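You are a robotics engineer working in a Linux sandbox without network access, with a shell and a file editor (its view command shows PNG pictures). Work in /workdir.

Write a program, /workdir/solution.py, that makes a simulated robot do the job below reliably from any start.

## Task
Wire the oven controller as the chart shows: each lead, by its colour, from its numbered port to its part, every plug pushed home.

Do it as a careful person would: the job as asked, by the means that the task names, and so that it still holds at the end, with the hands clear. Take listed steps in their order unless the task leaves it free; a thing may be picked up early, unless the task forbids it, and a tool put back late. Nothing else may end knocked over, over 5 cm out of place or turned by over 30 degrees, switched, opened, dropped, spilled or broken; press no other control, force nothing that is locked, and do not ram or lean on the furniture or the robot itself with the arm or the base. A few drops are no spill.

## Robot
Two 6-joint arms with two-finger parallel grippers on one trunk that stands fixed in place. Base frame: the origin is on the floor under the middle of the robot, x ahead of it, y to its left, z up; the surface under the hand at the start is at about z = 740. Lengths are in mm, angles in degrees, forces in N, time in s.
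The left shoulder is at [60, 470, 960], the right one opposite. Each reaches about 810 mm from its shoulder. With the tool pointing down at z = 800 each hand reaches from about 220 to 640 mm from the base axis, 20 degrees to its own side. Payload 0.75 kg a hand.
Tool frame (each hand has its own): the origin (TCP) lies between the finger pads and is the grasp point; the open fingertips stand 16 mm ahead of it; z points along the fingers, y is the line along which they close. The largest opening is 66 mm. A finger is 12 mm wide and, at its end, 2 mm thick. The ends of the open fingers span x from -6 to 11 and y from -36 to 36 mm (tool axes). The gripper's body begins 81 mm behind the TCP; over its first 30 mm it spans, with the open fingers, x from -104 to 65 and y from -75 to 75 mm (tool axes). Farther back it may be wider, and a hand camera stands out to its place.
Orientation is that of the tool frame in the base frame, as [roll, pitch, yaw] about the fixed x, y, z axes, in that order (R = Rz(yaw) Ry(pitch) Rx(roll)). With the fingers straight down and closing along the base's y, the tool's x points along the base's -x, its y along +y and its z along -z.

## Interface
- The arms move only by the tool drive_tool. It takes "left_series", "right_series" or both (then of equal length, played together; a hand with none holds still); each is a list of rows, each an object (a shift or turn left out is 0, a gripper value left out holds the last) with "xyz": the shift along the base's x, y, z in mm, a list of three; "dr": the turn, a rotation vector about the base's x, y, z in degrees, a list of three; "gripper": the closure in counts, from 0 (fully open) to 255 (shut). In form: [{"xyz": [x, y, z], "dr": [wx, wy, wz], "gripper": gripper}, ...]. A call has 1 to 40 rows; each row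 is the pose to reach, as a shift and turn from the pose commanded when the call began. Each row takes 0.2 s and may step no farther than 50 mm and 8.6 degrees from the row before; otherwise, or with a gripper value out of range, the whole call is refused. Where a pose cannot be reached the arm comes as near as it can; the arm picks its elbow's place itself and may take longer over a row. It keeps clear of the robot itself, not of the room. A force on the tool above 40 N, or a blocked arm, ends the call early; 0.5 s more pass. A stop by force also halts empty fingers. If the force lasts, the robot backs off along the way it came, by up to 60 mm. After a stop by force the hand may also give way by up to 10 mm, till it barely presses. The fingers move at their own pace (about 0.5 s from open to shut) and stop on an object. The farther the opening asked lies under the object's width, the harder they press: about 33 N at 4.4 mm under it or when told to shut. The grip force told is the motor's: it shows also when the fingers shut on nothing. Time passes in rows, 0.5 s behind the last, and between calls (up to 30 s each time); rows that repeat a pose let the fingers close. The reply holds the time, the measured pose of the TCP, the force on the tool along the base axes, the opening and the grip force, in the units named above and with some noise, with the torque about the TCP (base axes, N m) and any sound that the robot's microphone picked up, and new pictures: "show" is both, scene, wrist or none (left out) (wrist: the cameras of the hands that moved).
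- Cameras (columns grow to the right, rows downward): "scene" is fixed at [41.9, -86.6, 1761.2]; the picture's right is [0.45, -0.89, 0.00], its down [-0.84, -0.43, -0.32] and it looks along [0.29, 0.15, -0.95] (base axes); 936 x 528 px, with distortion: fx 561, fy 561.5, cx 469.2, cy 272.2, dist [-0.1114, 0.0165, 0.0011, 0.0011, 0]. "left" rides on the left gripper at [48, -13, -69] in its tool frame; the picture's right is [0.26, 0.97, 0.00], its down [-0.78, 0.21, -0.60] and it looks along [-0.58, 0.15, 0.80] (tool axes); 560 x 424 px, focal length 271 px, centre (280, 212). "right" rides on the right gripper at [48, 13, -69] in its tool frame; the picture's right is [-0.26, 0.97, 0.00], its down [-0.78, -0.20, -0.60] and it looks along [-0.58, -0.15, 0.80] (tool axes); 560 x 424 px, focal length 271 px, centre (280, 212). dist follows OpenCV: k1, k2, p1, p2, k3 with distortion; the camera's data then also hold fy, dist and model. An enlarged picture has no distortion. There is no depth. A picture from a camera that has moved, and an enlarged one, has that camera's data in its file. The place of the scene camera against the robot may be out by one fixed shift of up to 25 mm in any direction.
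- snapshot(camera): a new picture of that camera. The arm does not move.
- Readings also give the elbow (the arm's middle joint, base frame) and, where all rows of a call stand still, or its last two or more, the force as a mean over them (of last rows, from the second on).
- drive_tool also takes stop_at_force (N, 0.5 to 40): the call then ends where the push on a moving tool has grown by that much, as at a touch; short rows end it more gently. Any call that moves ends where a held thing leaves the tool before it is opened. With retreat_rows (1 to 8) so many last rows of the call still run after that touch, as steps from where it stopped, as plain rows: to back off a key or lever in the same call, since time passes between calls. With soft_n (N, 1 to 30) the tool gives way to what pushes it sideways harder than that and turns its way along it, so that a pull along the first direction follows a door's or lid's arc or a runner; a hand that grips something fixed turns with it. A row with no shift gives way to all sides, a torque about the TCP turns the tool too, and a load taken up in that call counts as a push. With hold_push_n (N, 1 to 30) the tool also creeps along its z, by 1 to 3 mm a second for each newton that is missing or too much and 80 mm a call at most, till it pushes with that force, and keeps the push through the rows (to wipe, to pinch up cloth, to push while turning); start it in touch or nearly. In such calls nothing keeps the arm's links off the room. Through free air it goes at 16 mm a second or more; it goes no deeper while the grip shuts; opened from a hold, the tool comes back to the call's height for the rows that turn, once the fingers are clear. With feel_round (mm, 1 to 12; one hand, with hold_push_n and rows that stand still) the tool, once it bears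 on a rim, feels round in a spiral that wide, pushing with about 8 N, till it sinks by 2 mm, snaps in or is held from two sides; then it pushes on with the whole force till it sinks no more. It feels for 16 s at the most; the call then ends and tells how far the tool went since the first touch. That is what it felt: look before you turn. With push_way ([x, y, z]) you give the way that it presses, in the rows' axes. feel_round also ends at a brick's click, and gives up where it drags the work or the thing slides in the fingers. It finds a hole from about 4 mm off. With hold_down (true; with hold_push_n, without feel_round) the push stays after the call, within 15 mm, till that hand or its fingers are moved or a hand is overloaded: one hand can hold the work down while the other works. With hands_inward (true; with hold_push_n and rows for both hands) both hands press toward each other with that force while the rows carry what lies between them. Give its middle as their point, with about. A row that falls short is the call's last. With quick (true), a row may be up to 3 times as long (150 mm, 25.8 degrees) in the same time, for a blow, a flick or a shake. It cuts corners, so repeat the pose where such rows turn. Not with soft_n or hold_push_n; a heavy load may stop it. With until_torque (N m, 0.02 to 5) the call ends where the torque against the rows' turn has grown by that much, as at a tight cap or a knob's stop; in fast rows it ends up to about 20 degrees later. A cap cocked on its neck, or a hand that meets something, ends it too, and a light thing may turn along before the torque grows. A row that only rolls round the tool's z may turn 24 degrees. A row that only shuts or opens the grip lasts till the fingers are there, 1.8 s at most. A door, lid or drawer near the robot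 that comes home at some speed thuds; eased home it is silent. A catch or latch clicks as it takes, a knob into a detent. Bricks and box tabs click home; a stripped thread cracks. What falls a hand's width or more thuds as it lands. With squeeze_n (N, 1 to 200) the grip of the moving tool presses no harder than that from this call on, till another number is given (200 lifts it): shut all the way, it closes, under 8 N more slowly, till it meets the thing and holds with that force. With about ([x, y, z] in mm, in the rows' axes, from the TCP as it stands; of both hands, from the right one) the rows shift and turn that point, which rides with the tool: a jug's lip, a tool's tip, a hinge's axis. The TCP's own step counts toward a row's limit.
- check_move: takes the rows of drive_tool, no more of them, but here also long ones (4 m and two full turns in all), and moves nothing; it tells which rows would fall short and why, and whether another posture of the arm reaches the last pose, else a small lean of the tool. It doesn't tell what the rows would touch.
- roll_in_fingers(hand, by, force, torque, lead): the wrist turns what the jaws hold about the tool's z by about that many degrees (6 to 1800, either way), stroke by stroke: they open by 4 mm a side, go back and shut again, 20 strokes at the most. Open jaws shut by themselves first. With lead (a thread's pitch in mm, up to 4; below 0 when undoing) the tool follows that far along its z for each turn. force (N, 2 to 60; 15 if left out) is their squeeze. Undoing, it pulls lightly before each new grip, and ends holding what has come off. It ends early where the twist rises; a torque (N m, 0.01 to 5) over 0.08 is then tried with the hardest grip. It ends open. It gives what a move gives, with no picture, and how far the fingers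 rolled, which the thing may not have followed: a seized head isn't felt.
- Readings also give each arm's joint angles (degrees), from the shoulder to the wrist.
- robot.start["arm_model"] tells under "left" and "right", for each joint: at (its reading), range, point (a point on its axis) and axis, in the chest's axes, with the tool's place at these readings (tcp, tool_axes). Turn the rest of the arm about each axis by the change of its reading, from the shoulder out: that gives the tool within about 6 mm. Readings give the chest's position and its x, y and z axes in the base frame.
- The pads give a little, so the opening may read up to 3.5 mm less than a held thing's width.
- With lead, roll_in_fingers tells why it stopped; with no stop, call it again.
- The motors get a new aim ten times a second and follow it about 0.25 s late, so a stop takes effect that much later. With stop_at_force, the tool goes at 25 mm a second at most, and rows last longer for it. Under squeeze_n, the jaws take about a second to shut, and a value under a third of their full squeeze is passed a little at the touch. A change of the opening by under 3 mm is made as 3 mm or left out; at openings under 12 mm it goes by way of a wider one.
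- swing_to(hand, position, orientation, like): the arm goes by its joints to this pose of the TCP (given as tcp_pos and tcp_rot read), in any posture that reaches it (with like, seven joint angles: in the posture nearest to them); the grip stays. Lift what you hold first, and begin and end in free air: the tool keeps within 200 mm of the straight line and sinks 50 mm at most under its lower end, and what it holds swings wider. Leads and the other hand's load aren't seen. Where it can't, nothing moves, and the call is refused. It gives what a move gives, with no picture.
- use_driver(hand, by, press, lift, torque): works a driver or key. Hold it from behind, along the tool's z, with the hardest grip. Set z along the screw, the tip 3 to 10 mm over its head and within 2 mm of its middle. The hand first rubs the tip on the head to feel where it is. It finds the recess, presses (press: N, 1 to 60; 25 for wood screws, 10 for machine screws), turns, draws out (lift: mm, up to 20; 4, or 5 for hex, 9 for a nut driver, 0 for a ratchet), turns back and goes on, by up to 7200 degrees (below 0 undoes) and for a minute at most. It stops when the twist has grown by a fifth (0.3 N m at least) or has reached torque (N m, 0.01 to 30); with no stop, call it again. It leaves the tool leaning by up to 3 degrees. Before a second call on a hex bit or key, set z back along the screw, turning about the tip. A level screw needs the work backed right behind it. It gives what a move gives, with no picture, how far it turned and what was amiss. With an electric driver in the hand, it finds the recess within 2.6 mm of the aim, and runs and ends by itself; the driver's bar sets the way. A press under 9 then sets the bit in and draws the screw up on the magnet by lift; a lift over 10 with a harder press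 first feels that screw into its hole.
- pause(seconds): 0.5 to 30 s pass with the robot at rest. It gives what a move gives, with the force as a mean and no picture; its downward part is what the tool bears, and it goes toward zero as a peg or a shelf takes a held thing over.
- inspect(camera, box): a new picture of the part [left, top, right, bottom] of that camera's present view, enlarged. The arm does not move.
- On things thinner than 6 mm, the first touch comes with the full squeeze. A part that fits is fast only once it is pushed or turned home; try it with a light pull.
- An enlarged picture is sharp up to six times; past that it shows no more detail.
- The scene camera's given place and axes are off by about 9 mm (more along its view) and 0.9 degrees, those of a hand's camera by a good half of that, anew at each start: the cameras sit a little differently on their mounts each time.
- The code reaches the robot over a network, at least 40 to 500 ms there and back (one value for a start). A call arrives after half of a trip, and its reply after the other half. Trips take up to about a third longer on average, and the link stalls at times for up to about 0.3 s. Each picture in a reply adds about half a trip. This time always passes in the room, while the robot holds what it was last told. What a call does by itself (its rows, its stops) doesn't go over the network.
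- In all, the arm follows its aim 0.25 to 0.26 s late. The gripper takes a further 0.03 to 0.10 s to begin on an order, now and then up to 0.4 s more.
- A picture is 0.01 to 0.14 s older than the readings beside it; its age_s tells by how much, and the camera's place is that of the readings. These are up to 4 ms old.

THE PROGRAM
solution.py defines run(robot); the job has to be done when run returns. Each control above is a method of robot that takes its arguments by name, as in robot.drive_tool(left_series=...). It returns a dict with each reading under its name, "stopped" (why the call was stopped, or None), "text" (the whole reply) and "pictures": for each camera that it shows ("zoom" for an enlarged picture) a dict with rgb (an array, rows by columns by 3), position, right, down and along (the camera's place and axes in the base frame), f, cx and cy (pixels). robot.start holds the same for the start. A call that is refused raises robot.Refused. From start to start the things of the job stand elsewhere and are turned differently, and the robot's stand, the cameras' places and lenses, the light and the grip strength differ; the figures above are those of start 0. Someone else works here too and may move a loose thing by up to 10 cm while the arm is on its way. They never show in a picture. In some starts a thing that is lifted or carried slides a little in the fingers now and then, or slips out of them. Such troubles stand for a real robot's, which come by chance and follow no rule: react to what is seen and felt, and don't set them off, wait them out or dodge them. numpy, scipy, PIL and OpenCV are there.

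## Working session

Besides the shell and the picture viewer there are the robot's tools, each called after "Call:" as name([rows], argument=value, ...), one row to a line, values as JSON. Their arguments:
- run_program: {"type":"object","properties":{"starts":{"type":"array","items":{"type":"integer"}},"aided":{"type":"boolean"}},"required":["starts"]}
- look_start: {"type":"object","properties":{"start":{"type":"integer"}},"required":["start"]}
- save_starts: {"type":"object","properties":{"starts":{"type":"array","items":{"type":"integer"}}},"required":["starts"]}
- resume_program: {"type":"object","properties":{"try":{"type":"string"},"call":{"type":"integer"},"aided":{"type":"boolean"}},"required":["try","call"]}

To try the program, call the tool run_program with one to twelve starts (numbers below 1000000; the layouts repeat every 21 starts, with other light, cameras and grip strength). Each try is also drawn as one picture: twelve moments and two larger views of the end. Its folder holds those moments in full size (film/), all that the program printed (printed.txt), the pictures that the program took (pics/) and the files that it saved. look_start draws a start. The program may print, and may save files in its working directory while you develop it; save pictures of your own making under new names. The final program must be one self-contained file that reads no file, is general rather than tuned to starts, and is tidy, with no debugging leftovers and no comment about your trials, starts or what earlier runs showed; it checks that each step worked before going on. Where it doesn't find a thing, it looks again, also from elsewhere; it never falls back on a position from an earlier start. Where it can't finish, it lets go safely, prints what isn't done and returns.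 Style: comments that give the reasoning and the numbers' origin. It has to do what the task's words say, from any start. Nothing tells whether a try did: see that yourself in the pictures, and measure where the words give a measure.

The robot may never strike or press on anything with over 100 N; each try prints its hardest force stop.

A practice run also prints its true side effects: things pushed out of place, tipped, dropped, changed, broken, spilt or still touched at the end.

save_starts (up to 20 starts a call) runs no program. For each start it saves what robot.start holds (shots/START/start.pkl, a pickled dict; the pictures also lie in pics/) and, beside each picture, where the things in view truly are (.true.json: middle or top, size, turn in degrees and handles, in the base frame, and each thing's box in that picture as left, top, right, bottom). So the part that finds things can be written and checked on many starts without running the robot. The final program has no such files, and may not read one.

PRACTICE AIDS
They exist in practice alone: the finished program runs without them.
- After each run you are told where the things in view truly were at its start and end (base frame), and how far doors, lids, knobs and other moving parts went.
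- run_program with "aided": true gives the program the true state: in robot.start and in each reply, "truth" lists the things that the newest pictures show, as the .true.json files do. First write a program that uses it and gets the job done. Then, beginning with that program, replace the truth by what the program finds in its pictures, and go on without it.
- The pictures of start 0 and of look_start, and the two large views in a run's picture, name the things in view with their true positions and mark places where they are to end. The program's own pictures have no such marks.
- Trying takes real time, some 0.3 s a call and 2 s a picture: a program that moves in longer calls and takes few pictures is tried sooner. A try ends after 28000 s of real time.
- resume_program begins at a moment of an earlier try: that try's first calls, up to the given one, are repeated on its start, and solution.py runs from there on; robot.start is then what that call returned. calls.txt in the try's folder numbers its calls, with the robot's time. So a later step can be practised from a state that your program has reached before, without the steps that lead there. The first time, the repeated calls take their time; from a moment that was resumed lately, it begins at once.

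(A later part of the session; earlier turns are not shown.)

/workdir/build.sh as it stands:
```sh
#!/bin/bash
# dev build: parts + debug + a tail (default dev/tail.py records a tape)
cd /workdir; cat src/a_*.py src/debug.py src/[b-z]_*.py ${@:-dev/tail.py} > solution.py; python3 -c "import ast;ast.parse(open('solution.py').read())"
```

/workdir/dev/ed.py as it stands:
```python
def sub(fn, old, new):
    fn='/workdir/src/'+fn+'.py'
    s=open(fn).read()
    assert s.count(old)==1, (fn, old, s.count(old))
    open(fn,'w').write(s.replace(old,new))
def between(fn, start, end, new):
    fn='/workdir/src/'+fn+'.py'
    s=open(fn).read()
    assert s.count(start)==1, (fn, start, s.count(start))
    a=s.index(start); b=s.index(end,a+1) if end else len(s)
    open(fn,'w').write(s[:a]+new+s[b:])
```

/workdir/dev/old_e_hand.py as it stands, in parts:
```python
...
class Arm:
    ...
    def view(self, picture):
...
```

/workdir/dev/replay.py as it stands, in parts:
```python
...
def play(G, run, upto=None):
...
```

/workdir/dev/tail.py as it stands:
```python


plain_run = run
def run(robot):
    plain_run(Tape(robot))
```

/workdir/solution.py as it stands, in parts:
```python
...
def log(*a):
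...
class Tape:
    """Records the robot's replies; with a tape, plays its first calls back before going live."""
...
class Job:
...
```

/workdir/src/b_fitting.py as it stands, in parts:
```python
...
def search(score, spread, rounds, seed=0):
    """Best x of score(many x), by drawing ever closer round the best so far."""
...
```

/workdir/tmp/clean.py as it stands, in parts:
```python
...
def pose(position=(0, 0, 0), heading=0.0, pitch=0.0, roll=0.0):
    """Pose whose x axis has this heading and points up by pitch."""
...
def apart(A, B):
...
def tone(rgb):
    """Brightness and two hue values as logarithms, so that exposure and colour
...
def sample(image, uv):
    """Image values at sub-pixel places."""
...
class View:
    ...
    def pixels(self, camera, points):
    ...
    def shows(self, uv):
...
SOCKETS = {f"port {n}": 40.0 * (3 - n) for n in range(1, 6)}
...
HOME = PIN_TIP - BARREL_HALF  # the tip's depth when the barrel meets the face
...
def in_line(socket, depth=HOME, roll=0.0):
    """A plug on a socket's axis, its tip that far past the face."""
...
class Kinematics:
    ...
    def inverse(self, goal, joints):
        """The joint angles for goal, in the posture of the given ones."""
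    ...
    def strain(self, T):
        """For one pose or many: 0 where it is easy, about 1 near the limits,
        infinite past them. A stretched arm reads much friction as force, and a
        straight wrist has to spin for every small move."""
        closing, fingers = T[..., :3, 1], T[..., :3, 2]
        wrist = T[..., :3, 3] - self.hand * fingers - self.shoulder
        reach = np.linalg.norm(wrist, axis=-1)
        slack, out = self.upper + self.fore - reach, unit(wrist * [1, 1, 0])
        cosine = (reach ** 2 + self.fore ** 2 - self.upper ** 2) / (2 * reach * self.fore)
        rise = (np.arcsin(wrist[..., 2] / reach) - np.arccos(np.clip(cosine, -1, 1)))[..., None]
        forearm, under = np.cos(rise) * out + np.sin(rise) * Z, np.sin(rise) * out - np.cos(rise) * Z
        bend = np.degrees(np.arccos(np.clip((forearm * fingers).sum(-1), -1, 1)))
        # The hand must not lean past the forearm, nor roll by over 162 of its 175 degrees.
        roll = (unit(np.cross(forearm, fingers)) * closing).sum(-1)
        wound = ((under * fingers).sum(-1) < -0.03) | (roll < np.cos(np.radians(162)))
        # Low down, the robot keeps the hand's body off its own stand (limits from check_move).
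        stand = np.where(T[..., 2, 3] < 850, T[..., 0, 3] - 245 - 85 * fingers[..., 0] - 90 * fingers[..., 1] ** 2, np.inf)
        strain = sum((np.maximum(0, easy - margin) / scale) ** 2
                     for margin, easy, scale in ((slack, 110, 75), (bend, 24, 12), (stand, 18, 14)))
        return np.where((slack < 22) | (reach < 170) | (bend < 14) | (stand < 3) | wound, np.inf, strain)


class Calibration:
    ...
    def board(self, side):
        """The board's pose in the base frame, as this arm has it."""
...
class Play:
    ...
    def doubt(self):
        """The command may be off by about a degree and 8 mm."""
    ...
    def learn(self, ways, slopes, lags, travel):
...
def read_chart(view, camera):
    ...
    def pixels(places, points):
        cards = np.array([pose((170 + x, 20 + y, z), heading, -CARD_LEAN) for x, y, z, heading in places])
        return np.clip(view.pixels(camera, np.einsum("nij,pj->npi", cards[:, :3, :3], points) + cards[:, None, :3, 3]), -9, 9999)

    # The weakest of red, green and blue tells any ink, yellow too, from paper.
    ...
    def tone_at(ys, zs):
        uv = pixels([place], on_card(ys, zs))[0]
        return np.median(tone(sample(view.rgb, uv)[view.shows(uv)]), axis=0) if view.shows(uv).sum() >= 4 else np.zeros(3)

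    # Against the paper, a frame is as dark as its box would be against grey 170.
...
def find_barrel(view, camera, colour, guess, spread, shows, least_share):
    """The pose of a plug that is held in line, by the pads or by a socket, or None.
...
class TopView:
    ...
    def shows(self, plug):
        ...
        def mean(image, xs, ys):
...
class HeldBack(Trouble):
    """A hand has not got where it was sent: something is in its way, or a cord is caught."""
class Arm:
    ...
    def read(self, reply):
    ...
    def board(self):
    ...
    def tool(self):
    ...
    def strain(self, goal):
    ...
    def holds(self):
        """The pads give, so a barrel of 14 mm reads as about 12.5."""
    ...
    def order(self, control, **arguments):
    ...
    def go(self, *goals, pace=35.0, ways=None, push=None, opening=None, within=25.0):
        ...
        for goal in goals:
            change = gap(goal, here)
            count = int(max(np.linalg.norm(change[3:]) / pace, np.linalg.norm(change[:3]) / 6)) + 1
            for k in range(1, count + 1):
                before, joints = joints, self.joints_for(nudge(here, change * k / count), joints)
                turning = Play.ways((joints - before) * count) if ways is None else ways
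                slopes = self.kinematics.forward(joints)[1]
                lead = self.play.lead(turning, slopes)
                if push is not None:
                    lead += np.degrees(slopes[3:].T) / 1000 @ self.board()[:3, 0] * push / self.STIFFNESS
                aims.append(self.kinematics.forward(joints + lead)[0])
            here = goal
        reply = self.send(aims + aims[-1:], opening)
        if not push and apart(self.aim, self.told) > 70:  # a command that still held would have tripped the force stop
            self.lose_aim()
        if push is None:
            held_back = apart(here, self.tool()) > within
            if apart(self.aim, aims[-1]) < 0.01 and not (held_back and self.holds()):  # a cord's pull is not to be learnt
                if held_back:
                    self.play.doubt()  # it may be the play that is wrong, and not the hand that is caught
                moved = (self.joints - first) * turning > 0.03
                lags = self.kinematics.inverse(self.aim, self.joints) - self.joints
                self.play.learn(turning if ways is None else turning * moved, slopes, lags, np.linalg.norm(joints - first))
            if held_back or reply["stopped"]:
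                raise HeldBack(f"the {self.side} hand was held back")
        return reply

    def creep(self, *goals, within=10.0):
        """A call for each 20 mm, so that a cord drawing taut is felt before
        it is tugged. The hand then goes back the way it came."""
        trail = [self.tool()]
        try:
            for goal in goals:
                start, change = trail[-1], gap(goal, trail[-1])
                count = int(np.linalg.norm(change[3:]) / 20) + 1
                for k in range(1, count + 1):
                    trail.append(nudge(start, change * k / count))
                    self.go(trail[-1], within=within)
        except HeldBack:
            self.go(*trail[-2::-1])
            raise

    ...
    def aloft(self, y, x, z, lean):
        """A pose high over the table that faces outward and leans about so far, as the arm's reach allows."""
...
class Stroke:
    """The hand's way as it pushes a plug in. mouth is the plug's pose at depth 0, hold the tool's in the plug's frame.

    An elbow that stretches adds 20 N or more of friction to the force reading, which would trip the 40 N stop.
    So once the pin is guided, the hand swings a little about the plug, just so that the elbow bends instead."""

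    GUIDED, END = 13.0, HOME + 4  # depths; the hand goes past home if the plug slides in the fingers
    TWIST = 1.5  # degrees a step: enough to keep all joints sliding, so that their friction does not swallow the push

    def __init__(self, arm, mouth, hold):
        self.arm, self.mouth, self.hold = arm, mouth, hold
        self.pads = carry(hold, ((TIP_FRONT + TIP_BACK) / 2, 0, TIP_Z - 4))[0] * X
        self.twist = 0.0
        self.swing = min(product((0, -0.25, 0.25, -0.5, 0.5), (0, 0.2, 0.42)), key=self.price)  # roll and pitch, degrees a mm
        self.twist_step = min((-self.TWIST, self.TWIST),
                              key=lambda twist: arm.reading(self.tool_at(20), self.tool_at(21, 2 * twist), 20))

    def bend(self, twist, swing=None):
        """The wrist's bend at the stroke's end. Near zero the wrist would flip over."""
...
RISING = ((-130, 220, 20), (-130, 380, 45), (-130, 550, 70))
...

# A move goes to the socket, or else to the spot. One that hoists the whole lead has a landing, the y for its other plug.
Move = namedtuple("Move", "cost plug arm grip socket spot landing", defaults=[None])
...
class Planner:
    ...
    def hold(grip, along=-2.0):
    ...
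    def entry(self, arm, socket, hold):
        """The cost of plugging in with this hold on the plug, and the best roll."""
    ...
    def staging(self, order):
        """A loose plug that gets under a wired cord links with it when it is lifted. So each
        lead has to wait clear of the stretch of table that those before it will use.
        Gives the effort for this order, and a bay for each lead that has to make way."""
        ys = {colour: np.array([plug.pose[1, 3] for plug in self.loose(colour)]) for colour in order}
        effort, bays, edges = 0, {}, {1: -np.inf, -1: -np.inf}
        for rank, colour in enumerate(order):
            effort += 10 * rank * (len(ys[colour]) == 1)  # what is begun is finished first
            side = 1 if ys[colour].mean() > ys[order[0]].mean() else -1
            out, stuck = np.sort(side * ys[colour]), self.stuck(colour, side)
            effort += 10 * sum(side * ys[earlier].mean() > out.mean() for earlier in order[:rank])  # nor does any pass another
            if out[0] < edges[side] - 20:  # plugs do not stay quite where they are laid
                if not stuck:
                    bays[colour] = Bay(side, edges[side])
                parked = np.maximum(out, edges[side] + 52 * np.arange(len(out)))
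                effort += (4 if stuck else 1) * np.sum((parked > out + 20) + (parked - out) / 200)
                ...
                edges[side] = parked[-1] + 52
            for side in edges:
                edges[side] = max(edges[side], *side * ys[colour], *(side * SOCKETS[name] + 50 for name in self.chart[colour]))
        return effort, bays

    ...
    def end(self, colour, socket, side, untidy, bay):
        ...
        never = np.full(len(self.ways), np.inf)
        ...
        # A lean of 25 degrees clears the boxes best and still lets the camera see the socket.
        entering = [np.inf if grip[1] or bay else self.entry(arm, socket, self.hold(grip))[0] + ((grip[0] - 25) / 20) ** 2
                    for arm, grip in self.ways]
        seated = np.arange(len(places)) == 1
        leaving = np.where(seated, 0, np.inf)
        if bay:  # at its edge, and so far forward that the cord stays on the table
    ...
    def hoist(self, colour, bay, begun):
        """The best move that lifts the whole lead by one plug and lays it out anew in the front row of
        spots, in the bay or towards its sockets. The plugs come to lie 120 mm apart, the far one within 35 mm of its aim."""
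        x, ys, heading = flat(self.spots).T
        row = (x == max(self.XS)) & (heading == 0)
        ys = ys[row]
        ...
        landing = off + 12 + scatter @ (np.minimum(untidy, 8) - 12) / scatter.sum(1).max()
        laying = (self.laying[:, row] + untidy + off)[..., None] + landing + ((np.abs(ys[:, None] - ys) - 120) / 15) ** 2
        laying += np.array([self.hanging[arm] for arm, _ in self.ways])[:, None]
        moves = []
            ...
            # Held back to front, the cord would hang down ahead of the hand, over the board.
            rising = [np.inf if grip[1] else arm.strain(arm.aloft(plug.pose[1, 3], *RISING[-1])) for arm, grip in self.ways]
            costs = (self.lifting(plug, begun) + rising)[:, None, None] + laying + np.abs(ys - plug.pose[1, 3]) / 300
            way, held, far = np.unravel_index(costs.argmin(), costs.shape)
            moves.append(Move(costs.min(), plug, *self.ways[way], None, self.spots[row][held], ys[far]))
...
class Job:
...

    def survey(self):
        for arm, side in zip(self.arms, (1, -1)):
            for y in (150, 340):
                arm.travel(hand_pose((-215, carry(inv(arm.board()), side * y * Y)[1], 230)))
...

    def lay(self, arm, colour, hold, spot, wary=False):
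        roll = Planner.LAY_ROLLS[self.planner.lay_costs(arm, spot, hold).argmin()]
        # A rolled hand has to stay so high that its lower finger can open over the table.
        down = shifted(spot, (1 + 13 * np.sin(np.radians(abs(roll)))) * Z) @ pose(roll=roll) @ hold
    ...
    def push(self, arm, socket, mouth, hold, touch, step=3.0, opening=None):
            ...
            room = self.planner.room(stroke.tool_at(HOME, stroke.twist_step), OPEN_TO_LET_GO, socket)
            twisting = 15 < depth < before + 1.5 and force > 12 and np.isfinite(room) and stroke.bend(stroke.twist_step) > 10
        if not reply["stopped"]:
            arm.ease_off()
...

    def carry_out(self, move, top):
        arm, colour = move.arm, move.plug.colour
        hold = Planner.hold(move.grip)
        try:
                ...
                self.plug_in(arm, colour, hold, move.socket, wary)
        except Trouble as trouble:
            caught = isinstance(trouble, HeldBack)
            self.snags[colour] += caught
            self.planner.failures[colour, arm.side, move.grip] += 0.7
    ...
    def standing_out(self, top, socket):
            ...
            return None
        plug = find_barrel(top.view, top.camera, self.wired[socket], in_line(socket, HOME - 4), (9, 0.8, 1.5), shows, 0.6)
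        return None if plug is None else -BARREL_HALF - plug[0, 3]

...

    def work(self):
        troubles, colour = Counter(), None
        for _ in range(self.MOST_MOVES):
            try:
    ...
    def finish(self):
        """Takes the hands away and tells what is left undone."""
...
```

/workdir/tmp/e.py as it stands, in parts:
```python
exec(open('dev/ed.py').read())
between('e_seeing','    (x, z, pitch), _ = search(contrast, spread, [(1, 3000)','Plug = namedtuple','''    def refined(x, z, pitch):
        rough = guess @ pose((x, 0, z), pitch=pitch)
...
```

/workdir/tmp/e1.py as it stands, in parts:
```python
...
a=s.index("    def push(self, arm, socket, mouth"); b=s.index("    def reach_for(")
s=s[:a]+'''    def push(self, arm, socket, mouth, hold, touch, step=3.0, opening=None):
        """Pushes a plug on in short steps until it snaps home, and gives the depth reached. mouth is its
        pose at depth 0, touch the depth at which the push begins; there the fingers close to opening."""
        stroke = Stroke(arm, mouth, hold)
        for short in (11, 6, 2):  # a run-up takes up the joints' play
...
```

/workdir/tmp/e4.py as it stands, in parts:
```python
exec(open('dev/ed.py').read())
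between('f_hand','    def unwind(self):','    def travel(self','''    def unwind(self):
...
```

```bash
cd /workdir; cat > tmp/p.py <<'EOF'
exec(open('dev/ed.py').read())
sub('d_arms', '''        stand = np.where(T[..., 2, 3] < 850, T[..., 0, 3] - 245 - 85 * fingers[..., 0] - 90 * fingers[..., 1] ** 2, np.inf)
''', '''        nearest = 245 + 85 * fingers[..., 0] + 90 * fingers[..., 1] ** 2
        stand = np.where(T[..., 2, 3] < 850, T[..., 0, 3] - nearest, np.inf)
''')
sub('e_seeing', '''        return np.clip(view.pixels(camera, np.einsum("nij,pj->npi", cards[:, :3, :3], points) + cards[:, None, :3, 3]), -9, 9999)
''', '''        placed = np.einsum("nij,pj->npi", cards[:, :3, :3], points) + cards[:, None, :3, 3]
        return np.clip(view.pixels(camera, placed), -9, 9999)
''')
sub('e_seeing', '''        return np.median(tone(sample(view.rgb, uv)[view.shows(uv)]), axis=0) if view.shows(uv).sum() >= 4 else np.zeros(3)
''', '''        tones = tone(sample(view.rgb, uv)[view.shows(uv)])
        return np.median(tones, axis=0) if len(tones) >= 4 else np.zeros(3)
''')
between('f_hand', '''        if push is None:
            held_back''', '''    def creep(''', '''        if push is not None:
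            return reply
        held_back = apart(here, self.tool()) > within
        tugged = held_back and self.holds()  # a cord's pull is not to be learnt as play
        if apart(self.aim, aims[-1]) < 0.01 and not tugged:
            if held_back:
                self.play.doubt()  # it may be the play that is wrong, and not the hand that is caught
            if ways is not None:
                turning = turning * ((self.joints - first) * turning > 0.03)  # only those that did turn so
            lags = self.kinematics.inverse(self.aim, self.joints) - self.joints
            self.play.learn(turning, slopes, lags, np.linalg.norm(joints - first))
        if held_back or reply["stopped"]:
            raise HeldBack(f"the {self.side} hand was held back")
        return reply

''')
sub('f_hand', '''        self.swing = min(product((0, -0.25, 0.25, -0.5, 0.5), (0, 0.2, 0.42)), key=self.price)  # roll and pitch, degrees a mm
''', '''        self.swing = min(product(self.ROLLS, self.PITCHES), key=self.price)
''')
sub('f_hand', '''    TWIST = 1.5''', '''    ROLLS, PITCHES = (0, -0.25, 0.25, -0.5, 0.5), (0, 0.2, 0.42)  # the swings to choose from, in degrees a mm
    TWIST = 1.5''')
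sub('g_plan', '''# A move goes to the socket, or else to the spot. One that hoists the whole lead has a landing, the y for its other plug.''',
 '''# A move goes to the socket, or else to the spot. A hoist also has a landing: the y for the lead's other plug.''')
sub('g_plan', '''            effort += 10 * sum(side * ys[earlier].mean() > out.mean() for earlier in order[:rank])  # nor does any pass another
''', '''            passed = sum(side * ys[earlier].mean() > out.mean() for earlier in order[:rank])
            effort += 10 * passed  # crossing another lead could link the two
''')
sub('g_plan', '''            for side in edges:
                edges[side] = max(edges[side], *side * ys[colour], *(side * SOCKETS[name] + 50 for name in self.chart[colour]))
''', '''            sockets = np.array([SOCKETS[name] for name in self.chart[colour]])
            for side in edges:
                edges[side] = max(edges[side], *side * ys[colour], *side * sockets + 50)
''')
sub('g_plan', '''        entering = [np.inf if grip[1] or bay else self.entry(arm, socket, self.hold(grip))[0] + ((grip[0] - 25) / 20) ** 2
                    for arm, grip in self.ways]
''', '''        entering = [np.inf if grip[1] or bay
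                    else self.entry(arm, socket, self.hold(grip))[0] + ((grip[0] - 25) / 20) ** 2
                    for arm, grip in self.ways]
''')
sub('g_plan', '''        """The best move that lifts the whole lead by one plug and lays it out anew in the front row of
        spots, in the bay or towards its sockets. The plugs come to lie 120 mm apart, the far one within 35 mm of its aim."""
''', '''        """The best move that lifts the whole lead by one plug and lays it out anew in
        the front row of spots, in the bay or towards its sockets. The plugs come to
        lie 120 mm apart, the far one within 35 mm of its aim."""
''')
sub('g_plan', '''        laying = (self.laying[:, row] + untidy + off)[..., None] + landing + ((np.abs(ys[:, None] - ys) - 120) / 15) ** 2
''', '''        spacing = ((np.abs(ys[:, None] - ys) - 120) / 15) ** 2
        laying = (self.laying[:, row] + untidy + off)[..., None] + landing + spacing
''')
sub('g_plan', '''            rising = [np.inf if grip[1] else arm.strain(arm.aloft(plug.pose[1, 3], *RISING[-1])) for arm, grip in self.ways]
''', '''            rising = [np.inf if grip[1] else arm.strain(arm.aloft(plug.pose[1, 3], *RISING[-1]))
                      for arm, grip in self.ways]
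''')
sub('h_job', '''            twisting = 15 < depth < before + 1.5 and force > 12 and np.isfinite(room) and stroke.bend(stroke.twist_step) > 10
''', '''            sticks = 15 < depth < before + 1.5 and force > 12
            twisting = sticks and np.isfinite(room) and stroke.bend(stroke.twist_step) > 10
''')
sub('h_job', '''        plug = find_barrel(top.view, top.camera, self.wired[socket], in_line(socket, HOME - 4), (9, 0.8, 1.5), shows, 0.6)
''', '''        guess = in_line(socket, HOME - 4)
        plug = find_barrel(top.view, top.camera, self.wired[socket], guess, (9, 0.8, 1.5), shows, 0.6)
''')
sub('h_job', '''    def work(self):
''', '''    def work(self):
        """Move by move, each planned from what was last seen, until every plug is seen to be home."""
''')
sub('h_job', '''    def survey(self):
''', '''    def survey(self):
        """Two pictures from each hand cover the stretch of table in front of the board."""
''')
sub('h_job', '''    def lay(self, arm, colour, hold, spot, wary=False):
''', '''    def lay(self, arm, colour, hold, spot, wary=False):
        """Lays the held plug on the spot, and looks where its cord has then pulled it."""
''')
sub('h_job', '''    def carry_out(self, move, top):
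''', '''    def carry_out(self, move, top):
        """Makes the move. If it fails, the hand is emptied and that grip becomes dearer."""
''')
sub('h_job', '''    except Trouble as trouble:
        print("Giving up:", trouble)
    job.finish()''', '''    except (Trouble, robot.Refused) as trouble:
        print("Giving up:", trouble)
    finally:
        job.finish()''')
EOF
python3 tmp/p.py; python3 dev/final.py tmp/clean.py; grep -h "left the\|leaves the" runs/0*/log.txt | cut -c1-20,150-420 | head; grep -l "left the\|leaves the" runs/0*/log.txt
```

```text
undefined set()
unused set()
2073 lines
[251 336s] send righopped in row 1 (right hand): the held thing left the tool; the commanded pose is now the measured one
[764 1156s] send lefd in row 2 (left hand): the held thing left the tool; the commanded pose is now the measured one
[588 1463s] send lefopped in row 1 (left hand): the held thing left the tool; the commanded pose is now the measured one
[718 1633s] send lefpped in row 1 (left hand): the held thing left the tool; the commanded pose is now the measured one
[1829 3094s] send le12.6 stopped in row 2 (left hand): the held thing left the tool; the commanded pose is now the measured one
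[1913 3220s] send le9.4 stopped in row 3 (left hand): the held thing left the tool; the commanded pose is now the measured one
[1940 3261s] send le8.3 stopped in row 2 (left hand): the held thing left the tool; the commanded pose is now the measured one
[193 1621s] send lefpped in row 1 (left hand): the held thing left the tool; the commanded pose is now the measured one
[211 1600s] send lefpped in row 1 (left hand): the held thing left the tool; the commanded pose is now the measured one
runs/015_start21/log.txt
runs/022_start61/log.txt
runs/025_start81/log.txt
runs/038_start155/log.txt
runs/039_start155/log.txt
```

```bash
cd /workdir; cat > dev/tail_slip.py <<'EOF'


class Slippery(Tape):
    """Practice only: now and then a carried plug is let fall, and the reply is that of a slip."""
    rng = None; last = {}; count = 0
    def call(self, name, kw):
        if name == 'drive_tool':
            side = 'left' if 'left_series' in kw else 'right'
            r = self.last
            if self.rng is None: self.rng = np.random.default_rng(int(1000 * abs(r['left_tcp_pos'][0])))
            arm = next(a for a in JOB[0].arms if a.side == side)
            T = arm.tool()
            carried = 10.5 < r[side + '_opening'] < 14 and 'gripper' not in kw[side + '_series'][0] and T[2, 3] > 20 and (T[0, 3] < -70 or T[2, 3] > 70)
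            if carried and self.count < 4 and self.rng.random() < (0.008 if T[2, 3] > 200 else 0.05):
                self.count += 1
                log('SLIP', side, T[:3, 3])
                print('SLIP', side, T[:3, 3].round())
                Tape.call(self, name, {side + '_series': [{'gripper': 150}] * 3})
                r = dict(Tape.call(self, name, {side + '_series': [{'gripper': 255}] * 2}), stopped='the held thing left the tool')
                self.last = {**self.last, **r}
                return r
        r = Tape.call(self, name, kw)
        self.last = {**self.last, **r}
        return r

JOB = []
plain_init = Job.__init__
def init(self, robot):
    JOB.append(self); plain_init(self, robot)
Job.__init__ = init
plain_run = run
def run(robot):
    plain_run(Slippery(robot))
EOF
./build.sh dev/tail_slip.py; rm -rf tmp/src_041; cp -r src tmp/src_041; cp solution.py tmp/sol_041.py
```

```text
(no output)
```

Call:
run_program(starts=[172,173,174,175,176,177,178,179], aided=true)

```text
start 172: the program ran to its end; ended at 1551 s after 1083 calls; force stops 0; side effects: none; picture: runs/041_start172/film.png
truly, at the start (base frame, mm): red lead middle [341.0, 336.0, 743.0]; red plug middle [461.0, 287.0, 747.0], turned -124.0 degrees; red plug middle [433.0, 244.0, 747.0], turned -124.0 degrees; white lead middle [293.0, 124.0, 743.0]; white plug middle [424.0, 108.0, 747.0], turned -108.0 degrees; white plug middle [408.0, 59.0, 747.0], turned -108.0 degrees; blue lead middle [298.0, -126.0, 743.0]; blue plug middle [399.0, -45.0, 747.0], turned -62.0 degrees; blue plug middle [423.0, -90.0, 747.0], turned -61.0 degrees; yellow lead middle [291.0, -231.0, 744.0]; yellow plug middle [419.0, -186.0, 747.0], turned -84.0 degrees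; yellow plug middle [421.0, -243.0, 747.0], turned -82.0 degrees; green lead middle [325.0, -364.0, 743.0]; green plug middle [448.0, -316.0, 747.0], turned -78.0 degrees; green plug middle [454.0, -369.0, 747.0], turned -83.0 degrees
truly, at the end (base frame, mm): red lead middle [382.0, -128.0, 758.0]; red plug middle [491.0, 20.0, 780.0], turned -90.0 degrees; red plug middle [491.0, -280.0, 780.0], turned -90.0 degrees; white lead middle [384.0, -218.0, 756.0]; white plug middle [491.0, -60.0, 780.0], turned -90.0 degrees; white plug middle [491.0, -375.0, 780.0], turned -90.0 degrees; blue lead middle [378.0, -39.0, 755.0]; blue plug middle [491.0, 100.0, 780.0], turned -90.0 degrees; blue plug middle [490.0, -175.0, 780.0], turned -90.0 degrees; yellow lead middle [368.0, 87.0, 755.0]; yellow plug middle [491.0, 205.0, 780.0], turned -90.0 degrees; yellow plug middle [491.0, -20.0, 780.0], turned -90.0 degrees; green lead middle [376.0, 192.0, 757.0]; green plug middle [491.0, 330.0, 780.0], turned -90.0 degrees; green plug middle [491.0, 60.0, 780.0], turned -90.0 degrees
SLIP right [-118. -264.  184.]
Trying again: the right hand was held back
SLIP right [ -98. -245.  119.]
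Trying again: the right hand was held back
SLIP right [-107.  -72.   32.]
Trying again: the right hand was held back
SLIP left [-71.  79.  52.]
Trying again: the left hand was held back
All ten plugs are home.

start 173: the program ran to its end; ended at 1644 s after 1127 calls; force stops 1, the hardest at 52 N; side effects: none; picture: runs/041_start173/film.png
truly, at the start (base frame, mm): red lead middle [310.0, 274.0, 744.0]; red plug middle [438.0, 301.0, 747.0], turned -89.0 degrees; red plug middle [439.0, 249.0, 747.0], turned -91.0 degrees; white lead middle [328.0, 194.0, 743.0]; white plug middle [460.0, 184.0, 747.0], turned -105.0 degrees; white plug middle [446.0, 134.0, 747.0], turned -105.0 degrees; blue lead middle [320.0, -49.0, 743.0]; blue plug middle [447.0, -20.0, 747.0], turned -89.0 degrees; blue plug middle [448.0, -72.0, 747.0], turned -89.0 degrees; yellow lead middle [265.0, -182.0, 743.0]; yellow plug middle [394.0, -146.0, 747.0], turned -87.0 degrees; yellow plug middle [396.0, -197.0, 747.0], turned -85.0 degrees; green lead middle [305.0, -227.0, 744.0]; green plug middle [433.0, -247.0, 747.0], turned -107.0 degrees; green plug middle [419.0, -293.0, 747.0], turned -114.0 degrees; wiring chart middle [750.0, 68.0, 873.0], turned -102.0 degrees
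truly, at the end (base frame, mm): red lead middle [382.0, -127.0, 757.0]; red plug middle [491.0, 20.0, 780.0], turned -90.0 degrees; red plug middle [491.0, -280.0, 780.0], turned -90.0 degrees; white lead middle [384.0, -217.0, 756.0]; white plug middle [491.0, -60.0, 780.0], turned -90.0 degrees; white plug middle [491.0, -375.0, 780.0], turned -90.0 degrees; blue lead middle [378.0, -37.0, 756.0]; blue plug middle [491.0, 100.0, 780.0], turned -90.0 degrees; blue plug middle [491.0, -175.0, 780.0], turned -90.0 degrees; yellow lead middle [367.0, 89.0, 756.0]; yellow plug middle [491.0, 205.0, 780.0], turned -90.0 degrees; yellow plug middle [491.0, -20.0, 780.0], turned -90.0 degrees; green lead middle [376.0, 191.0, 758.0]; green plug middle [491.0, 330.0, 780.0], turned -90.0 degrees; green plug middle [491.0, 60.0, 780.0], turned -90.0 degrees
SLIP right [-130. -169.  308.]
Trying again: the right hand was held back
SLIP right [ -93. -377.  119.]
Trying again: the right hand was held back
SLIP right [-136. -221.   68.]
Trying again: the right hand was held back
SLIP right [-114.  -95.   35.]
Trying again: the right hand was held back
All ten plugs are home.

start 174: the program ran to its end; ended at 1443 s after 952 calls; force stops 0; side effects: none; picture: runs/041_start174/film.png
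truly, at the start (base frame, mm): red lead middle [337.0, 392.0, 743.0]; red plug middle [457.0, 341.0, 747.0], turned -125.0 degrees; red plug middle [428.0, 298.0, 747.0], turned -125.0 degrees; white lead middle [330.0, 144.0, 743.0]; white plug middle [461.0, 161.0, 747.0], turned -94.0 degrees; white plug middle [458.0, 109.0, 747.0], turned -94.0 degrees; blue lead middle [268.0, -43.0, 743.0]; blue plug middle [388.0, 8.0, 747.0], turned -78.0 degrees; blue plug middle [399.0, -43.0, 747.0], turned -79.0 degrees; yellow lead middle [281.0, -162.0, 743.0]; yellow plug middle [412.0, -111.0, 747.0], turned -72.0 degrees; yellow plug middle [407.0, -165.0, 747.0], turned -84.0 degrees; green lead middle [344.0, -306.0, 743.0]; green plug middle [465.0, -354.0, 747.0], turned -123.0 degrees; green plug middle [439.0, -395.0, 747.0], turned -122.0 degrees
truly, at the end (base frame, mm): red lead middle [382.0, -128.0, 758.0]; red plug middle [491.0, 20.0, 780.0], turned -90.0 degrees; red plug middle [491.0, -280.0, 780.0], turned -90.0 degrees; white lead middle [384.0, -218.0, 756.0]; white plug middle [491.0, -60.0, 780.0], turned -90.0 degrees; white plug middle [491.0, -375.0, 780.0], turned -90.0 degrees; blue lead middle [378.0, -39.0, 755.0]; blue plug middle [491.0, -175.0, 780.0], turned -90.0 degrees; yellow lead middle [368.0, 92.0, 756.0]; yellow plug middle [491.0, -20.0, 780.0], turned -90.0 degrees; green lead middle [376.0, 192.0, 758.0]; green plug middle [491.0, 330.0, 780.0], turned -90.0 degrees
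SLIP right [ -98. -185.   32.]
Trying again: the right hand was held back
SLIP left [-68.  89. 129.]
Trying again: the left hand was held back
SLIP right [-123.  -64.  185.]
Trying again: the right hand was held back
SLIP left [-82. 283. 115.]
Trying again: the left hand was held back
All ten plugs are home.

start 175: the program ran to its end; ended at 1873 s after 1138 calls; force stops 3, the hardest at 56 N; side effects: none; picture: runs/041_start175/film.png
truly, at the start (base frame, mm): red lead middle [317.0, 230.0, 743.0]; red plug middle [413.0, 319.0, 747.0], turned -58.0 degrees; red plug middle [440.0, 275.0, 747.0], turned -58.0 degrees; white lead middle [299.0, 86.0, 744.0]; white plug middle [402.0, 170.0, 747.0], turned -62.0 degrees; white plug middle [426.0, 124.0, 747.0], turned -61.0 degrees; blue lead middle [264.0, 104.0, 744.0]; blue plug middle [390.0, 57.0, 747.0], turned -121.0 degrees; blue plug middle [357.0, 19.0, 747.0], turned -121.0 degrees; yellow lead middle [322.0, -140.0, 743.0]; yellow plug middle [451.0, -169.0, 747.0], turned -114.0 degrees; yellow plug middle [430.0, -216.0, 747.0], turned -114.0 degrees; green lead middle [293.0, -333.0, 743.0]; green plug middle [414.0, -285.0, 747.0], turned -80.0 degrees; green plug middle [423.0, -336.0, 747.0], turned -80.0 degrees
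truly, at the end (base frame, mm): red lead middle [382.0, -129.0, 757.0]; red plug middle [491.0, 20.0, 780.0], turned -90.0 degrees; red plug middle [491.0, -280.0, 780.0], turned -90.0 degrees; white lead middle [403.0, -214.0, 771.0]; white plug middle [491.0, -60.0, 780.0], turned 90.0 degrees; white plug middle [491.0, -375.0, 780.0], turned 90.0 degrees; blue lead middle [378.0, -41.0, 755.0]; blue plug middle [491.0, 100.0, 780.0], turned -90.0 degrees; blue plug middle [491.0, -175.0, 780.0], turned -90.0 degrees; yellow lead middle [368.0, 91.0, 756.0]; yellow plug middle [491.0, 205.0, 780.0], turned -90.0 degrees; yellow plug middle [491.0, -20.0, 780.0], turned -90.0 degrees; green lead middle [376.0, 192.0, 758.0]; green plug middle [491.0, 330.0, 780.0], turned -90.0 degrees; green plug middle [491.0, 60.0, 780.0], turned -90.0 degrees
SLIP left [-99. 144.  65.]
Trying again: the left hand was held back
SLIP left [-99.  57. 119.]
Trying again: the left hand was held back
SLIP left [-66.  80. 120.]
Trying again: the left hand was held back
Trying again: the plug in port 5 does not go home
SLIP left [-130.  251.  308.]
Trying again: the left hand was held back
All ten plugs are home.

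start 176: the program ran to its end; ended at 1332 s after 1043 calls; force stops 1, the hardest at 63 N; side effects: none; picture: runs/041_start176/film.png
truly, at the start (base frame, mm): red lead middle [282.0, 313.0, 742.0]; red plug middle [412.0, 324.0, 747.0], turned -97.0 degrees; red plug middle [406.0, 272.0, 747.0], turned -97.0 degrees; white lead middle [366.0, 175.0, 743.0]; white plug middle [493.0, 137.0, 747.0], turned -118.0 degrees; white plug middle [468.0, 91.0, 747.0], turned -118.0 degrees; blue lead middle [337.0, -44.0, 743.0]; blue plug middle [449.0, 24.0, 747.0], turned -70.0 degrees; blue plug middle [466.0, -25.0, 747.0], turned -70.0 degrees; yellow lead middle [360.0, -188.0, 743.0]; yellow plug middle [486.0, -147.0, 747.0], turned -83.0 degrees; yellow plug middle [493.0, -197.0, 747.0], turned -88.0 degrees; green lead middle [379.0, -246.0, 744.0]; green plug middle [509.0, -251.0, 747.0], turned -103.0 degrees; green plug middle [497.0, -302.0, 747.0], turned -102.0 degrees
truly, at the end (base frame, mm): red lead middle [432.0, -127.0, 759.0]; red plug middle [541.0, -280.0, 780.0], turned -90.0 degrees; white lead middle [434.0, -216.0, 756.0]; white plug middle [541.0, -60.0, 780.0], turned -90.0 degrees; white plug middle [541.0, -375.0, 780.0], turned -90.0 degrees; blue lead middle [428.0, -40.0, 755.0]; blue plug middle [541.0, 100.0, 780.0], turned -90.0 degrees; blue plug middle [541.0, -175.0, 780.0], turned -90.0 degrees; yellow lead middle [417.0, 89.0, 756.0]; yellow plug middle [541.0, 205.0, 780.0], turned -90.0 degrees; green lead middle [425.0, 193.0, 758.0]; green plug middle [541.0, 330.0, 780.0], turned -90.0 degrees; green plug middle [541.0, 60.0, 780.0], turned -90.0 degrees
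SLIP left [-139.  304.   83.]
Trying again: the left hand was held back
SLIP left [-62. 121.  83.]
Trying again: the left hand was held back
SLIP right [-130. -171.  380.]
Trying again: the right hand was held back
SLIP right [-120.  -46.  189.]
Trying again: the right hand was held back
All ten plugs are home.

start 177: the program ran to its end; ended at 1617 s after 1132 calls; force stops 0; side effects: none; picture: runs/041_start177/film.png
truly, at the start (base frame, mm): red lead middle [359.0, 435.0, 743.0]; red plug middle [488.0, 455.0, 747.0], turned -93.0 degrees; red plug middle [485.0, 403.0, 747.0], turned -93.0 degrees; white lead middle [305.0, 213.0, 744.0]; white plug middle [437.0, 208.0, 747.0], turned -103.0 degrees; white plug middle [426.0, 159.0, 747.0], turned -104.0 degrees; blue lead middle [369.0, 110.0, 743.0]; blue plug middle [497.0, 83.0, 747.0], turned -113.0 degrees; blue plug middle [476.0, 35.0, 747.0], turned -113.0 degrees; yellow lead middle [338.0, -47.0, 743.0]; yellow plug middle [466.0, -82.0, 747.0], turned -117.0 degrees; yellow plug middle [442.0, -129.0, 747.0], turned -117.0 degrees; green lead middle [325.0, -187.0, 743.0]; green plug middle [455.0, -190.0, 747.0], turned -103.0 degrees; green plug middle [444.0, -241.0, 747.0], turned -103.0 degrees
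truly, at the end (base frame, mm): red lead middle [432.0, -28.0, 757.0]; red plug middle [541.0, -180.0, 780.0], turned -90.0 degrees; white lead middle [434.0, -116.0, 755.0]; white plug middle [541.0, -275.0, 780.0], turned -90.0 degrees; blue lead middle [441.0, 84.0, 763.0]; blue plug middle [541.0, -75.0, 780.0], turned -90.0 degrees; yellow lead middle [418.0, 189.0, 757.0]; yellow plug middle [541.0, 305.0, 780.0], turned -90.0 degrees; green lead middle [426.0, 288.0, 761.0]; green plug middle [541.0, 430.0, 780.0], turned -90.0 degrees
SLIP right [-108. -359.   49.]
Trying again: the right hand was held back
SLIP right [ -67. -275.  102.]
Trying again: the right hand was held back
SLIP right [-108. -609.   84.]
Trying again: the right hand was held back
SLIP left [-117.   89.  116.]
Trying again: the left hand was held back
All ten plugs are home.

start 178: the program ran to its end; ended at 1365 s after 1094 calls; force stops 0; side effects: none; picture: runs/041_start178/film.png
truly, at the start (base frame, mm): red lead middle [352.0, 430.0, 743.0]; red plug middle [482.0, 425.0, 747.0], turned -104.0 degrees; red plug middle [470.0, 374.0, 747.0], turned -104.0 degrees; white lead middle [350.0, 281.0, 743.0]; white plug middle [480.0, 258.0, 747.0], turned -111.0 degrees; white plug middle [461.0, 210.0, 747.0], turned -111.0 degrees; blue lead middle [362.0, 21.0, 743.0]; blue plug middle [469.0, 96.0, 747.0], turned -66.0 degrees; blue plug middle [490.0, 49.0, 747.0], turned -66.0 degrees; yellow lead middle [303.0, -169.0, 743.0]; yellow plug middle [393.0, -72.0, 747.0], turned -54.0 degrees; yellow plug middle [423.0, -114.0, 747.0], turned -54.0 degrees; green lead middle [295.0, -321.0, 743.0]; green plug middle [394.0, -236.0, 747.0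], turned -61.0 degrees
truly, at the end (base frame, mm): red lead middle [433.0, -77.0, 756.0]; red plug middle [541.0, 70.0, 780.0], turned -90.0 degrees; white lead middle [434.0, -165.0, 756.0]; white plug middle [541.0, -10.0, 780.0], turned -90.0 degrees; blue lead middle [428.0, 10.0, 755.0]; blue plug middle [541.0, 150.0, 780.0], turned -90.0 degrees; yellow lead middle [422.0, 164.0, 757.0]; yellow plug middle [541.0, 255.0, 780.0], turned -90.0 degrees; yellow plug middle [541.0, 30.0, 780.0], turned -90.0 degrees; green lead middle [425.0, 242.0, 759.0]; green plug middle [541.0, 380.0, 780.0], turned -90.0 degrees; green plug middle [541.0, 110.0, 780.0], turned -90.0 degrees
SLIP left [-90.  22.  66.]
Trying again: the left hand was held back
SLIP left [-95. 144.  99.]
Trying again: the left hand was held back
SLIP left [-106.  -48.  120.]
Trying again: the left hand was held back
SLIP left [-57. -35. 102.]
Trying again: the left hand was held back
Trying again: the green plug does not sit well in the fingers
All ten plugs are home.

start 179: the program ran to its end; ended at 2363 s after 1566 calls; force stops 6, the hardest at 58 N; side effects: none; picture: runs/041_start179/film.png
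truly, at the start (base frame, mm): red lead middle [323.0, 230.0, 743.0]; red plug middle [423.0, 314.0, 747.0], turned -62.0 degrees; red plug middle [449.0, 269.0, 747.0], turned -62.0 degrees; white lead middle [312.0, 176.0, 745.0]; white plug middle [440.0, 145.0, 747.0], turned -114.0 degrees; white plug middle [421.0, 99.0, 747.0], turned -110.0 degrees; blue lead middle [324.0, 9.0, 743.0]; blue plug middle [447.0, -34.0, 747.0], turned -121.0 degrees; blue plug middle [421.0, -78.0, 747.0], turned -121.0 degrees; yellow lead middle [301.0, -144.0, 743.0]; yellow plug middle [430.0, -172.0, 747.0], turned -113.0 degrees; yellow plug middle [410.0, -219.0, 747.0], turned -113.0 degrees; green lead middle [314.0, -292.0, 743.0]; green plug middle [444.0, -301.0, 747.0], turned -105.0 degrees; green plug middle [431.0, -351.0, 747.0], turned -105.0 degrees; wiring chart middle [748.0, 154.0, 873.0], turned -102.0 degrees
truly, at the end (base frame, mm): red lead middle [393.0, -135.0, 758.0]; red plug middle [491.0, 20.0, 780.0], turned 91.0 degrees; red plug middle [491.0, -280.0, 780.0], turned -90.0 degrees; white lead middle [419.0, -212.0, 768.0]; white plug middle [491.0, -60.0, 780.0], turned -89.0 degrees; blue lead middle [378.0, -41.0, 755.0]; blue plug middle [491.0, 100.0, 780.0], turned -90.0 degrees; blue plug middle [491.0, -175.0, 780.0], turned -90.0 degrees; yellow lead middle [371.0, 74.0, 756.0]; yellow plug middle [491.0, 205.0, 780.0], turned -90.0 degrees; yellow plug middle [491.0, -20.0, 780.0], turned -90.0 degrees; green lead middle [376.0, 192.0, 757.0]; green plug middle [491.0, 330.0, 780.0], turned -90.0 degrees; green plug middle [491.0, 60.0, 780.0], turned -90.0 degrees
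SLIP right [-131. -234.  455.]
Trying again: the right hand was held back
SLIP right [-109. -454.  119.]
Trying again: the right hand was held back
SLIP right [ -92. -256.  101.]
Trying again: the right hand was held back
Trying again: the right hand was held back
SLIP right [-227.   27.   20.]
Trying again: the right hand was held back
Trying again: the plug in port 3 does not go home
Trying again: the plug in port 3 does not go home
Trying again: the plug in port 3 does not go home
All ten plugs are home.
```

```bash
cd /workdir; python3 dev/seats.py 041_ | cut -c1-260; grep -h "seat GAS" runs/041_start172/log.txt; grep -n "entry GAS" -A70 runs/041_start172/log.txt | grep -E "PUSH|swing|seat" | cut -c1-110 | tail -8; cat dev/seats.py
```

```text
041_start173 port 5 n0.59 n0.32 0.08
041_start175 port 5 n9.88 n10.53 n10.26 n11.3 S0.52 0.14
041_start176 port 1 S0.93 n-0.12 0.07
041_start176 port 4 n2.36 n2.54 n1.41 S0.02 -0.29
041_start179 port 3 n9.51 n9.7 n9.44 n8.58 14.29 n9.2 n10.14 n9.28 n10.38 n10.04 n8.13 n7.88 S-0.24 -0.18
041_start179 port 4 n10.48 n10.01 n10.07 S-0.44 -0.14 -0.14
80 152 [-0.69   -0.6698 -0.45   -0.12    0.278   0.6435  0.86  ]
[380 530s] seat GAS 0.53
[1073 1532s] seat GAS None
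[1075 1535s] seat GAS 0.86
934-[366 513s] PUSH 7.92 [18.85 -0.23 -0.15] 0.0 None [-11.2   0.6  -2.6]
937-[367 514s] PUSH 11.57 [19.63 -0.53  0.15] 0.0 None [-12.3   0.9  -5. ]
940-[368 515s] PUSH 14.24 [21.71  0.19 -0.22] 1.5 None [-10.2   7.3  -2.4]
943-[369 516s] PUSH 15.33 [23.41 -0.14 -1.01] 1.5 None [-19.1   1.    9.6]
946-[370 518s] PUSH 16.9 [24.21 -0.04 -1.19] 1.5 None [-22.3  -0.5  10. ]
949-[371 519s] PUSH 19.53 [26.99  0.27 -1.83] 3.0 None [-14.4   5.8  -2.6]
952-[372 520s] PUSH 19.8 [32.96  0.79 -1.43] 3.0 None [-13.7   3.7   1.9]
955-[373 521s] PUSH 16.24 [37.12  0.76 -1.14] 3.0 snap [-13.6   3.    3.7]
import re,glob,sys,collections
first=[];allv=[]
for run in sorted(glob.glob('runs/0[2-9][0-9]_*')):
    if not glob.glob(run+'/log.txt'): continue
    if len(sys.argv)>1 and sys.argv[1] not in run: continue
    snap=None; hist=collections.defaultdict(list)
    for l in open(run+'/log.txt'):
        if 'swing' in l: snap=False
        if 'PUSH' in l and 'snap' in l: snap=True
        m=re.search(r'seat (.*) (\S+)$',l)
        if m and m[2]!='None':
            hist[m[1]].append(('' if snap is None else 'S' if snap else 'n')+m[2]); snap=None
    for k,h in hist.items():
        allv.append(h)
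        if any(x[0]=='n' for x in h) or max(float(x.lstrip('Sn')) for x in h)>1.3: print(run[5:],k,*h)
import numpy as np
v=np.array([float(x.lstrip('S')) for h in allv for x in h if not any(y[0]=='n' for y in h)]); print(len(allv),len(v),np.percentile(v,[0,1,10,50,90,99,100]))
```

```bash
cd /workdir; cat > dev/pushes.py <<'EOF'
# compact list of the pushes of a run between two calls
import re,sys
run,a,b=sys.argv[1],int(sys.argv[2]),int(sys.argv[3]); last=''; row=[]
def flush():
    global row
    if row: print('   ',' | '.join(row[-int(sys.argv[4]) if len(sys.argv)>4 else -5:]))
    row=[]
for l in open(f'runs/{run}/log.txt'):
    m=re.match(r'\[(\d+) ',l)
    if not m or not a<=int(m[1])<=b: continue
    n=m[1]
    if ' send ' in l: last=l
    if 'swing' in l:
        flush(); q=re.search(r'send (\w+).* q (\[[^\]]*\])',last); print(n,q[1],re.sub(r'[ .]+',' ',q[2]),l.split('] ',1)[1].strip())
    m=re.search(r'PUSH (\S+) \[([^\]]*)\] (\S+) (\S+) \[([^\]]*)\]',l)
    if m:
        d=[float(x) for x in m[2].split()]; F=[round(float(x)) for x in m[5].split()]; op=re.search(r'F \[[^\]]*\] (\S+)',last)[1]
        stop=re.search(r'limit at (\d+)|blocked',last)
        row.append(f"{float(m[1]):.0f}N d{d[0]:.1f} y{d[1]:.1f} z{d[2]:.1f} t{float(m[3]):.0f} o{op} {F}".replace(', ',',')+(' SNAP' if m[4]=='snap' else '')+(' STOP '+stop[0][-7:] if stop else ''))
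    if re.search(r'seat .* [-\d]|TROUBLE|entry',l): flush(); print(l.strip()[:90])
flush()
EOF
grep -n "seat port 5" runs/041_start175/log.txt | head -3; python3 dev/pushes.py 041_start175 0 2000 4 | grep -A16 "entry port 5" | head -17
```

```text
1278:[493 807s] seat port 5 9.88
1343:[517 843s] seat port 5 10.53
1390:[535 875s] seat port 5 10.26
[463 766s] entry port 5 0.14 0
465 right [ 59 42 84 -40 41 85 ] swing (0, 0.42) 20.27
    34N d21.3 y-0.1 z-0.7 t10 o12.6 [-28,12,0] | 37N d21.5 y0.1 z-0.7 t12 o12.6 [-30,14,1] | 40N d21.8 y0.1 z-0.5 t14 o12.6 [-32,14,0] | 44N d21.3 y1.0 z-1.0 t15 o12.6 [1,3,-2] STOP blocked
[493 807s] seat port 5 9.88
496 right [ 52 42 82 -18 38 65 ] swing (0, 0.42) 20.08
    35N d19.0 y0.4 z-3.9 t9 o7.1 [-27,12,0] | 39N d19.5 y0.1 z-3.9 t10 o7.1 [-30,13,0] | 43N d19.9 y0.1 z-3.8 t12 o7.1 [-35,9,2] | 45N d18.6 y1.6 z-4.9 t14 o6.8 [3,7,3]
[517 843s] seat port 5 10.53
521 left [57 54 59 -7 37 63 ] swing (-0.25, 0) 21.79
    16N d16.0 y-1.4 z-3.7 t-2 o5.8 [-9,-16,-2] | 24N d17.3 y-1.6 z-4.4 t-3 o5.8 [-14,-17,-2] | 31N d17.9 y-2.1 z-4.6 t-4 o6.8 [-26,-10,1] | 39N d16.8 y-3.7 z-6.2 t-6 o6.5 [-3,4,0] STOP blocked
[535 875s] seat port 5 10.26
539 right [ 52 41 82 -18 38 65 ] swing (0, 0.42) 20.08
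    11N d18.0 y1.3 z-3.6 t0 o6.8 [-21,-2,15] | 22N d18.3 y1.1 z-3.4 t2 o6.8 [-31,1,7] | 34N d18.8 y1.7 z-3.8 t3 o8.2 [-37,3,1] | 45N d17.4 y2.2 z-5.5 t4 o6.8 [-3,-4,0] STOP t at 56
[552 905s] seat port 5 11.3
[571 940s] TROUBLE the plug in port 5 does not go home
[583 968s] entry ALARME 0.23 -7
585 right [ 23 18 128 -40 19 56 ] swing (0, 0.42) 24.2
    14N d24.2 y-0.1 z0.3 t2 o12.6 [-7,1,4] | 12N d27.2 y-0.1 z-0.5 t2 o12.6 [-8,2,6] | 12N d29.3 y0.1 z-0.4 t2 o12.6 [-9,2,7] | 14N d31.2 y0.1 z-0.3 t2 o12.6 [-13,4,9] SNAP
```

```bash
cd /workdir; python3 dev/pushes.py 041_start179 0 2000 3 | grep -A60 "entry port 3" | head -30
```

```text
[680 1035s] entry port 3 0.84 -7
682 left [ 58 46 77 -38 40 85 ] swing (-0.25, 0) 22.49
    37N d22.1 y-0.7 z-1.7 t-12 o12.6 [-30,-10,-1] | 40N d22.6 y-0.8 z-1.9 t-14 o12.6 [-31,-12,0] | 43N d22.6 y-0.5 z-1.3 t-15 o12.6 [-5,7,6] STOP blocked
[710 1074s] seat port 3 9.51
713 left [ 52 45 76 -11 38 62 ] swing (0, 0.42) 19.6
    31N d19.1 y-2.5 z-4.9 t-8 o6.8 [-25,-11,-2] | 36N d19.1 y-2.5 z-4.8 t-9 o7.0 [-30,-11,-2] | 40N d18.8 y-2.4 z-4.9 t-10 o6.8 [-3,6,3] STOP blocked
[731 1104s] seat port 3 9.7
735 right [53 49 70 -7 36 59 ] swing (0, 0.42) 19.17
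    23N d19.0 y3.5 z-4.9 t3 o7.0 [-17,16,-4] | 31N d19.1 y4.0 z-5.0 t4 o7.0 [-26,13,-1] | 40N d19.0 y2.8 z-5.2 t6 o7.0 [-8,-12,2] STOP blocked
[749 1134s] seat port 3 9.44
753 left [ 52 45 75 -11 39 61 ] swing (0, 0.42) 19.61
    21N d18.7 y-2.2 z-4.0 t-2 o6.8 [-16,-14,-2] | 33N d19.6 y-3.3 z-4.9 t-3 o7.2 [-30,-10,0] | 44N d19.2 y-3.1 z-5.3 t-4 o6.8 [-3,5,2] STOP blocked
[766 1162s] seat port 3 8.58
[782 1188s] TROUBLE the plug in port 3 does not go home
[796 1215s] entry FAISCA 0.0 0
798 right [ 33 24 118 -29 25 55 ] swing (0.25, 0.42) 12.61
    10N d29.7 y0.3 z-1.6 t3 o12.6 [-17,2,16] | 11N d32.2 y0.2 z-1.5 t3 o12.6 [-18,3,10] | 12N d33.2 y0.4 z-2.0 t3 o12.6 [-22,0,15] SNAP
[823 1248s] seat FAISCA -0.45
[916 1403s] entry port 4 1.26 7
918 right [ 57 46 75 -31 43 77 ] swing (0.25, 0) 22.28
    20N d20.1 y1.2 z-0.8 t3 o12.6 [-31,-7,8] | 24N d21.6 y1.7 z-1.2 t4 o12.6 [-13,16,-1] | 25N d21.9 y0.9 z-1.0 t4 o12.6 [-6,-9,2] STOP t at 40
[940 1434s] seat port 4 10.48
943 right [ 52 45 75 -12 39 61 ] swing (0, 0.42) 19.6
    33N d18.4 y2.9 z-4.7 t8 o7.0 [-18,18,-5] | 38N d18.3 y3.4 z-4.7 t9 o7.0 [-23,17,-5] | 42N d18.2 y2.3 z-4.9 t10 o6.2 [-6,-9,2] STOP blocked
[962 1465s] seat port 4 10.01
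966 left [ 55 51 63 -11 44 64 ] swing (-0.25, 0) 21.82
    22N d18.5 y-2.2 z-5.0 t-2 o6.8 [-13,-16,-2] | 30N d18.4 y-2.5 z-4.8 t-3 o6.8 [-17,-20,-5] | 39N d18.2 y-1.8 z-5.0 t-4 o6.8 [-6,8,3] STOP blocked
[980 1494s] seat port 4 10.07
984 right [ 53 46 75 -12 39 61 ] swing (0, 0.42) 19.59
    9N d18.3 y2.5 z-5.5 t0 o6.8 [-9,8,7] | 18N d22.2 y1.7 z-4.2 t0 o6.8 [-25,-4,3] | 26N d27.7 y1.6 z-4.6 t0 o6.8 [-30,-2,1] SNAP
```

```bash
cd /workdir; python3 dev/pics.py runs/041_start175 2 1 492 538; cp tmp/m.png tmp/m1.png; python3 dev/pics.py runs/041_start179 2 1 709 939; python3 -c "
import cv2,numpy as np
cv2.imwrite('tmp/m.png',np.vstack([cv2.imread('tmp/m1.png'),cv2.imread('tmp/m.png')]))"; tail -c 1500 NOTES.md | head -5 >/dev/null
```

```text
(no output)
```

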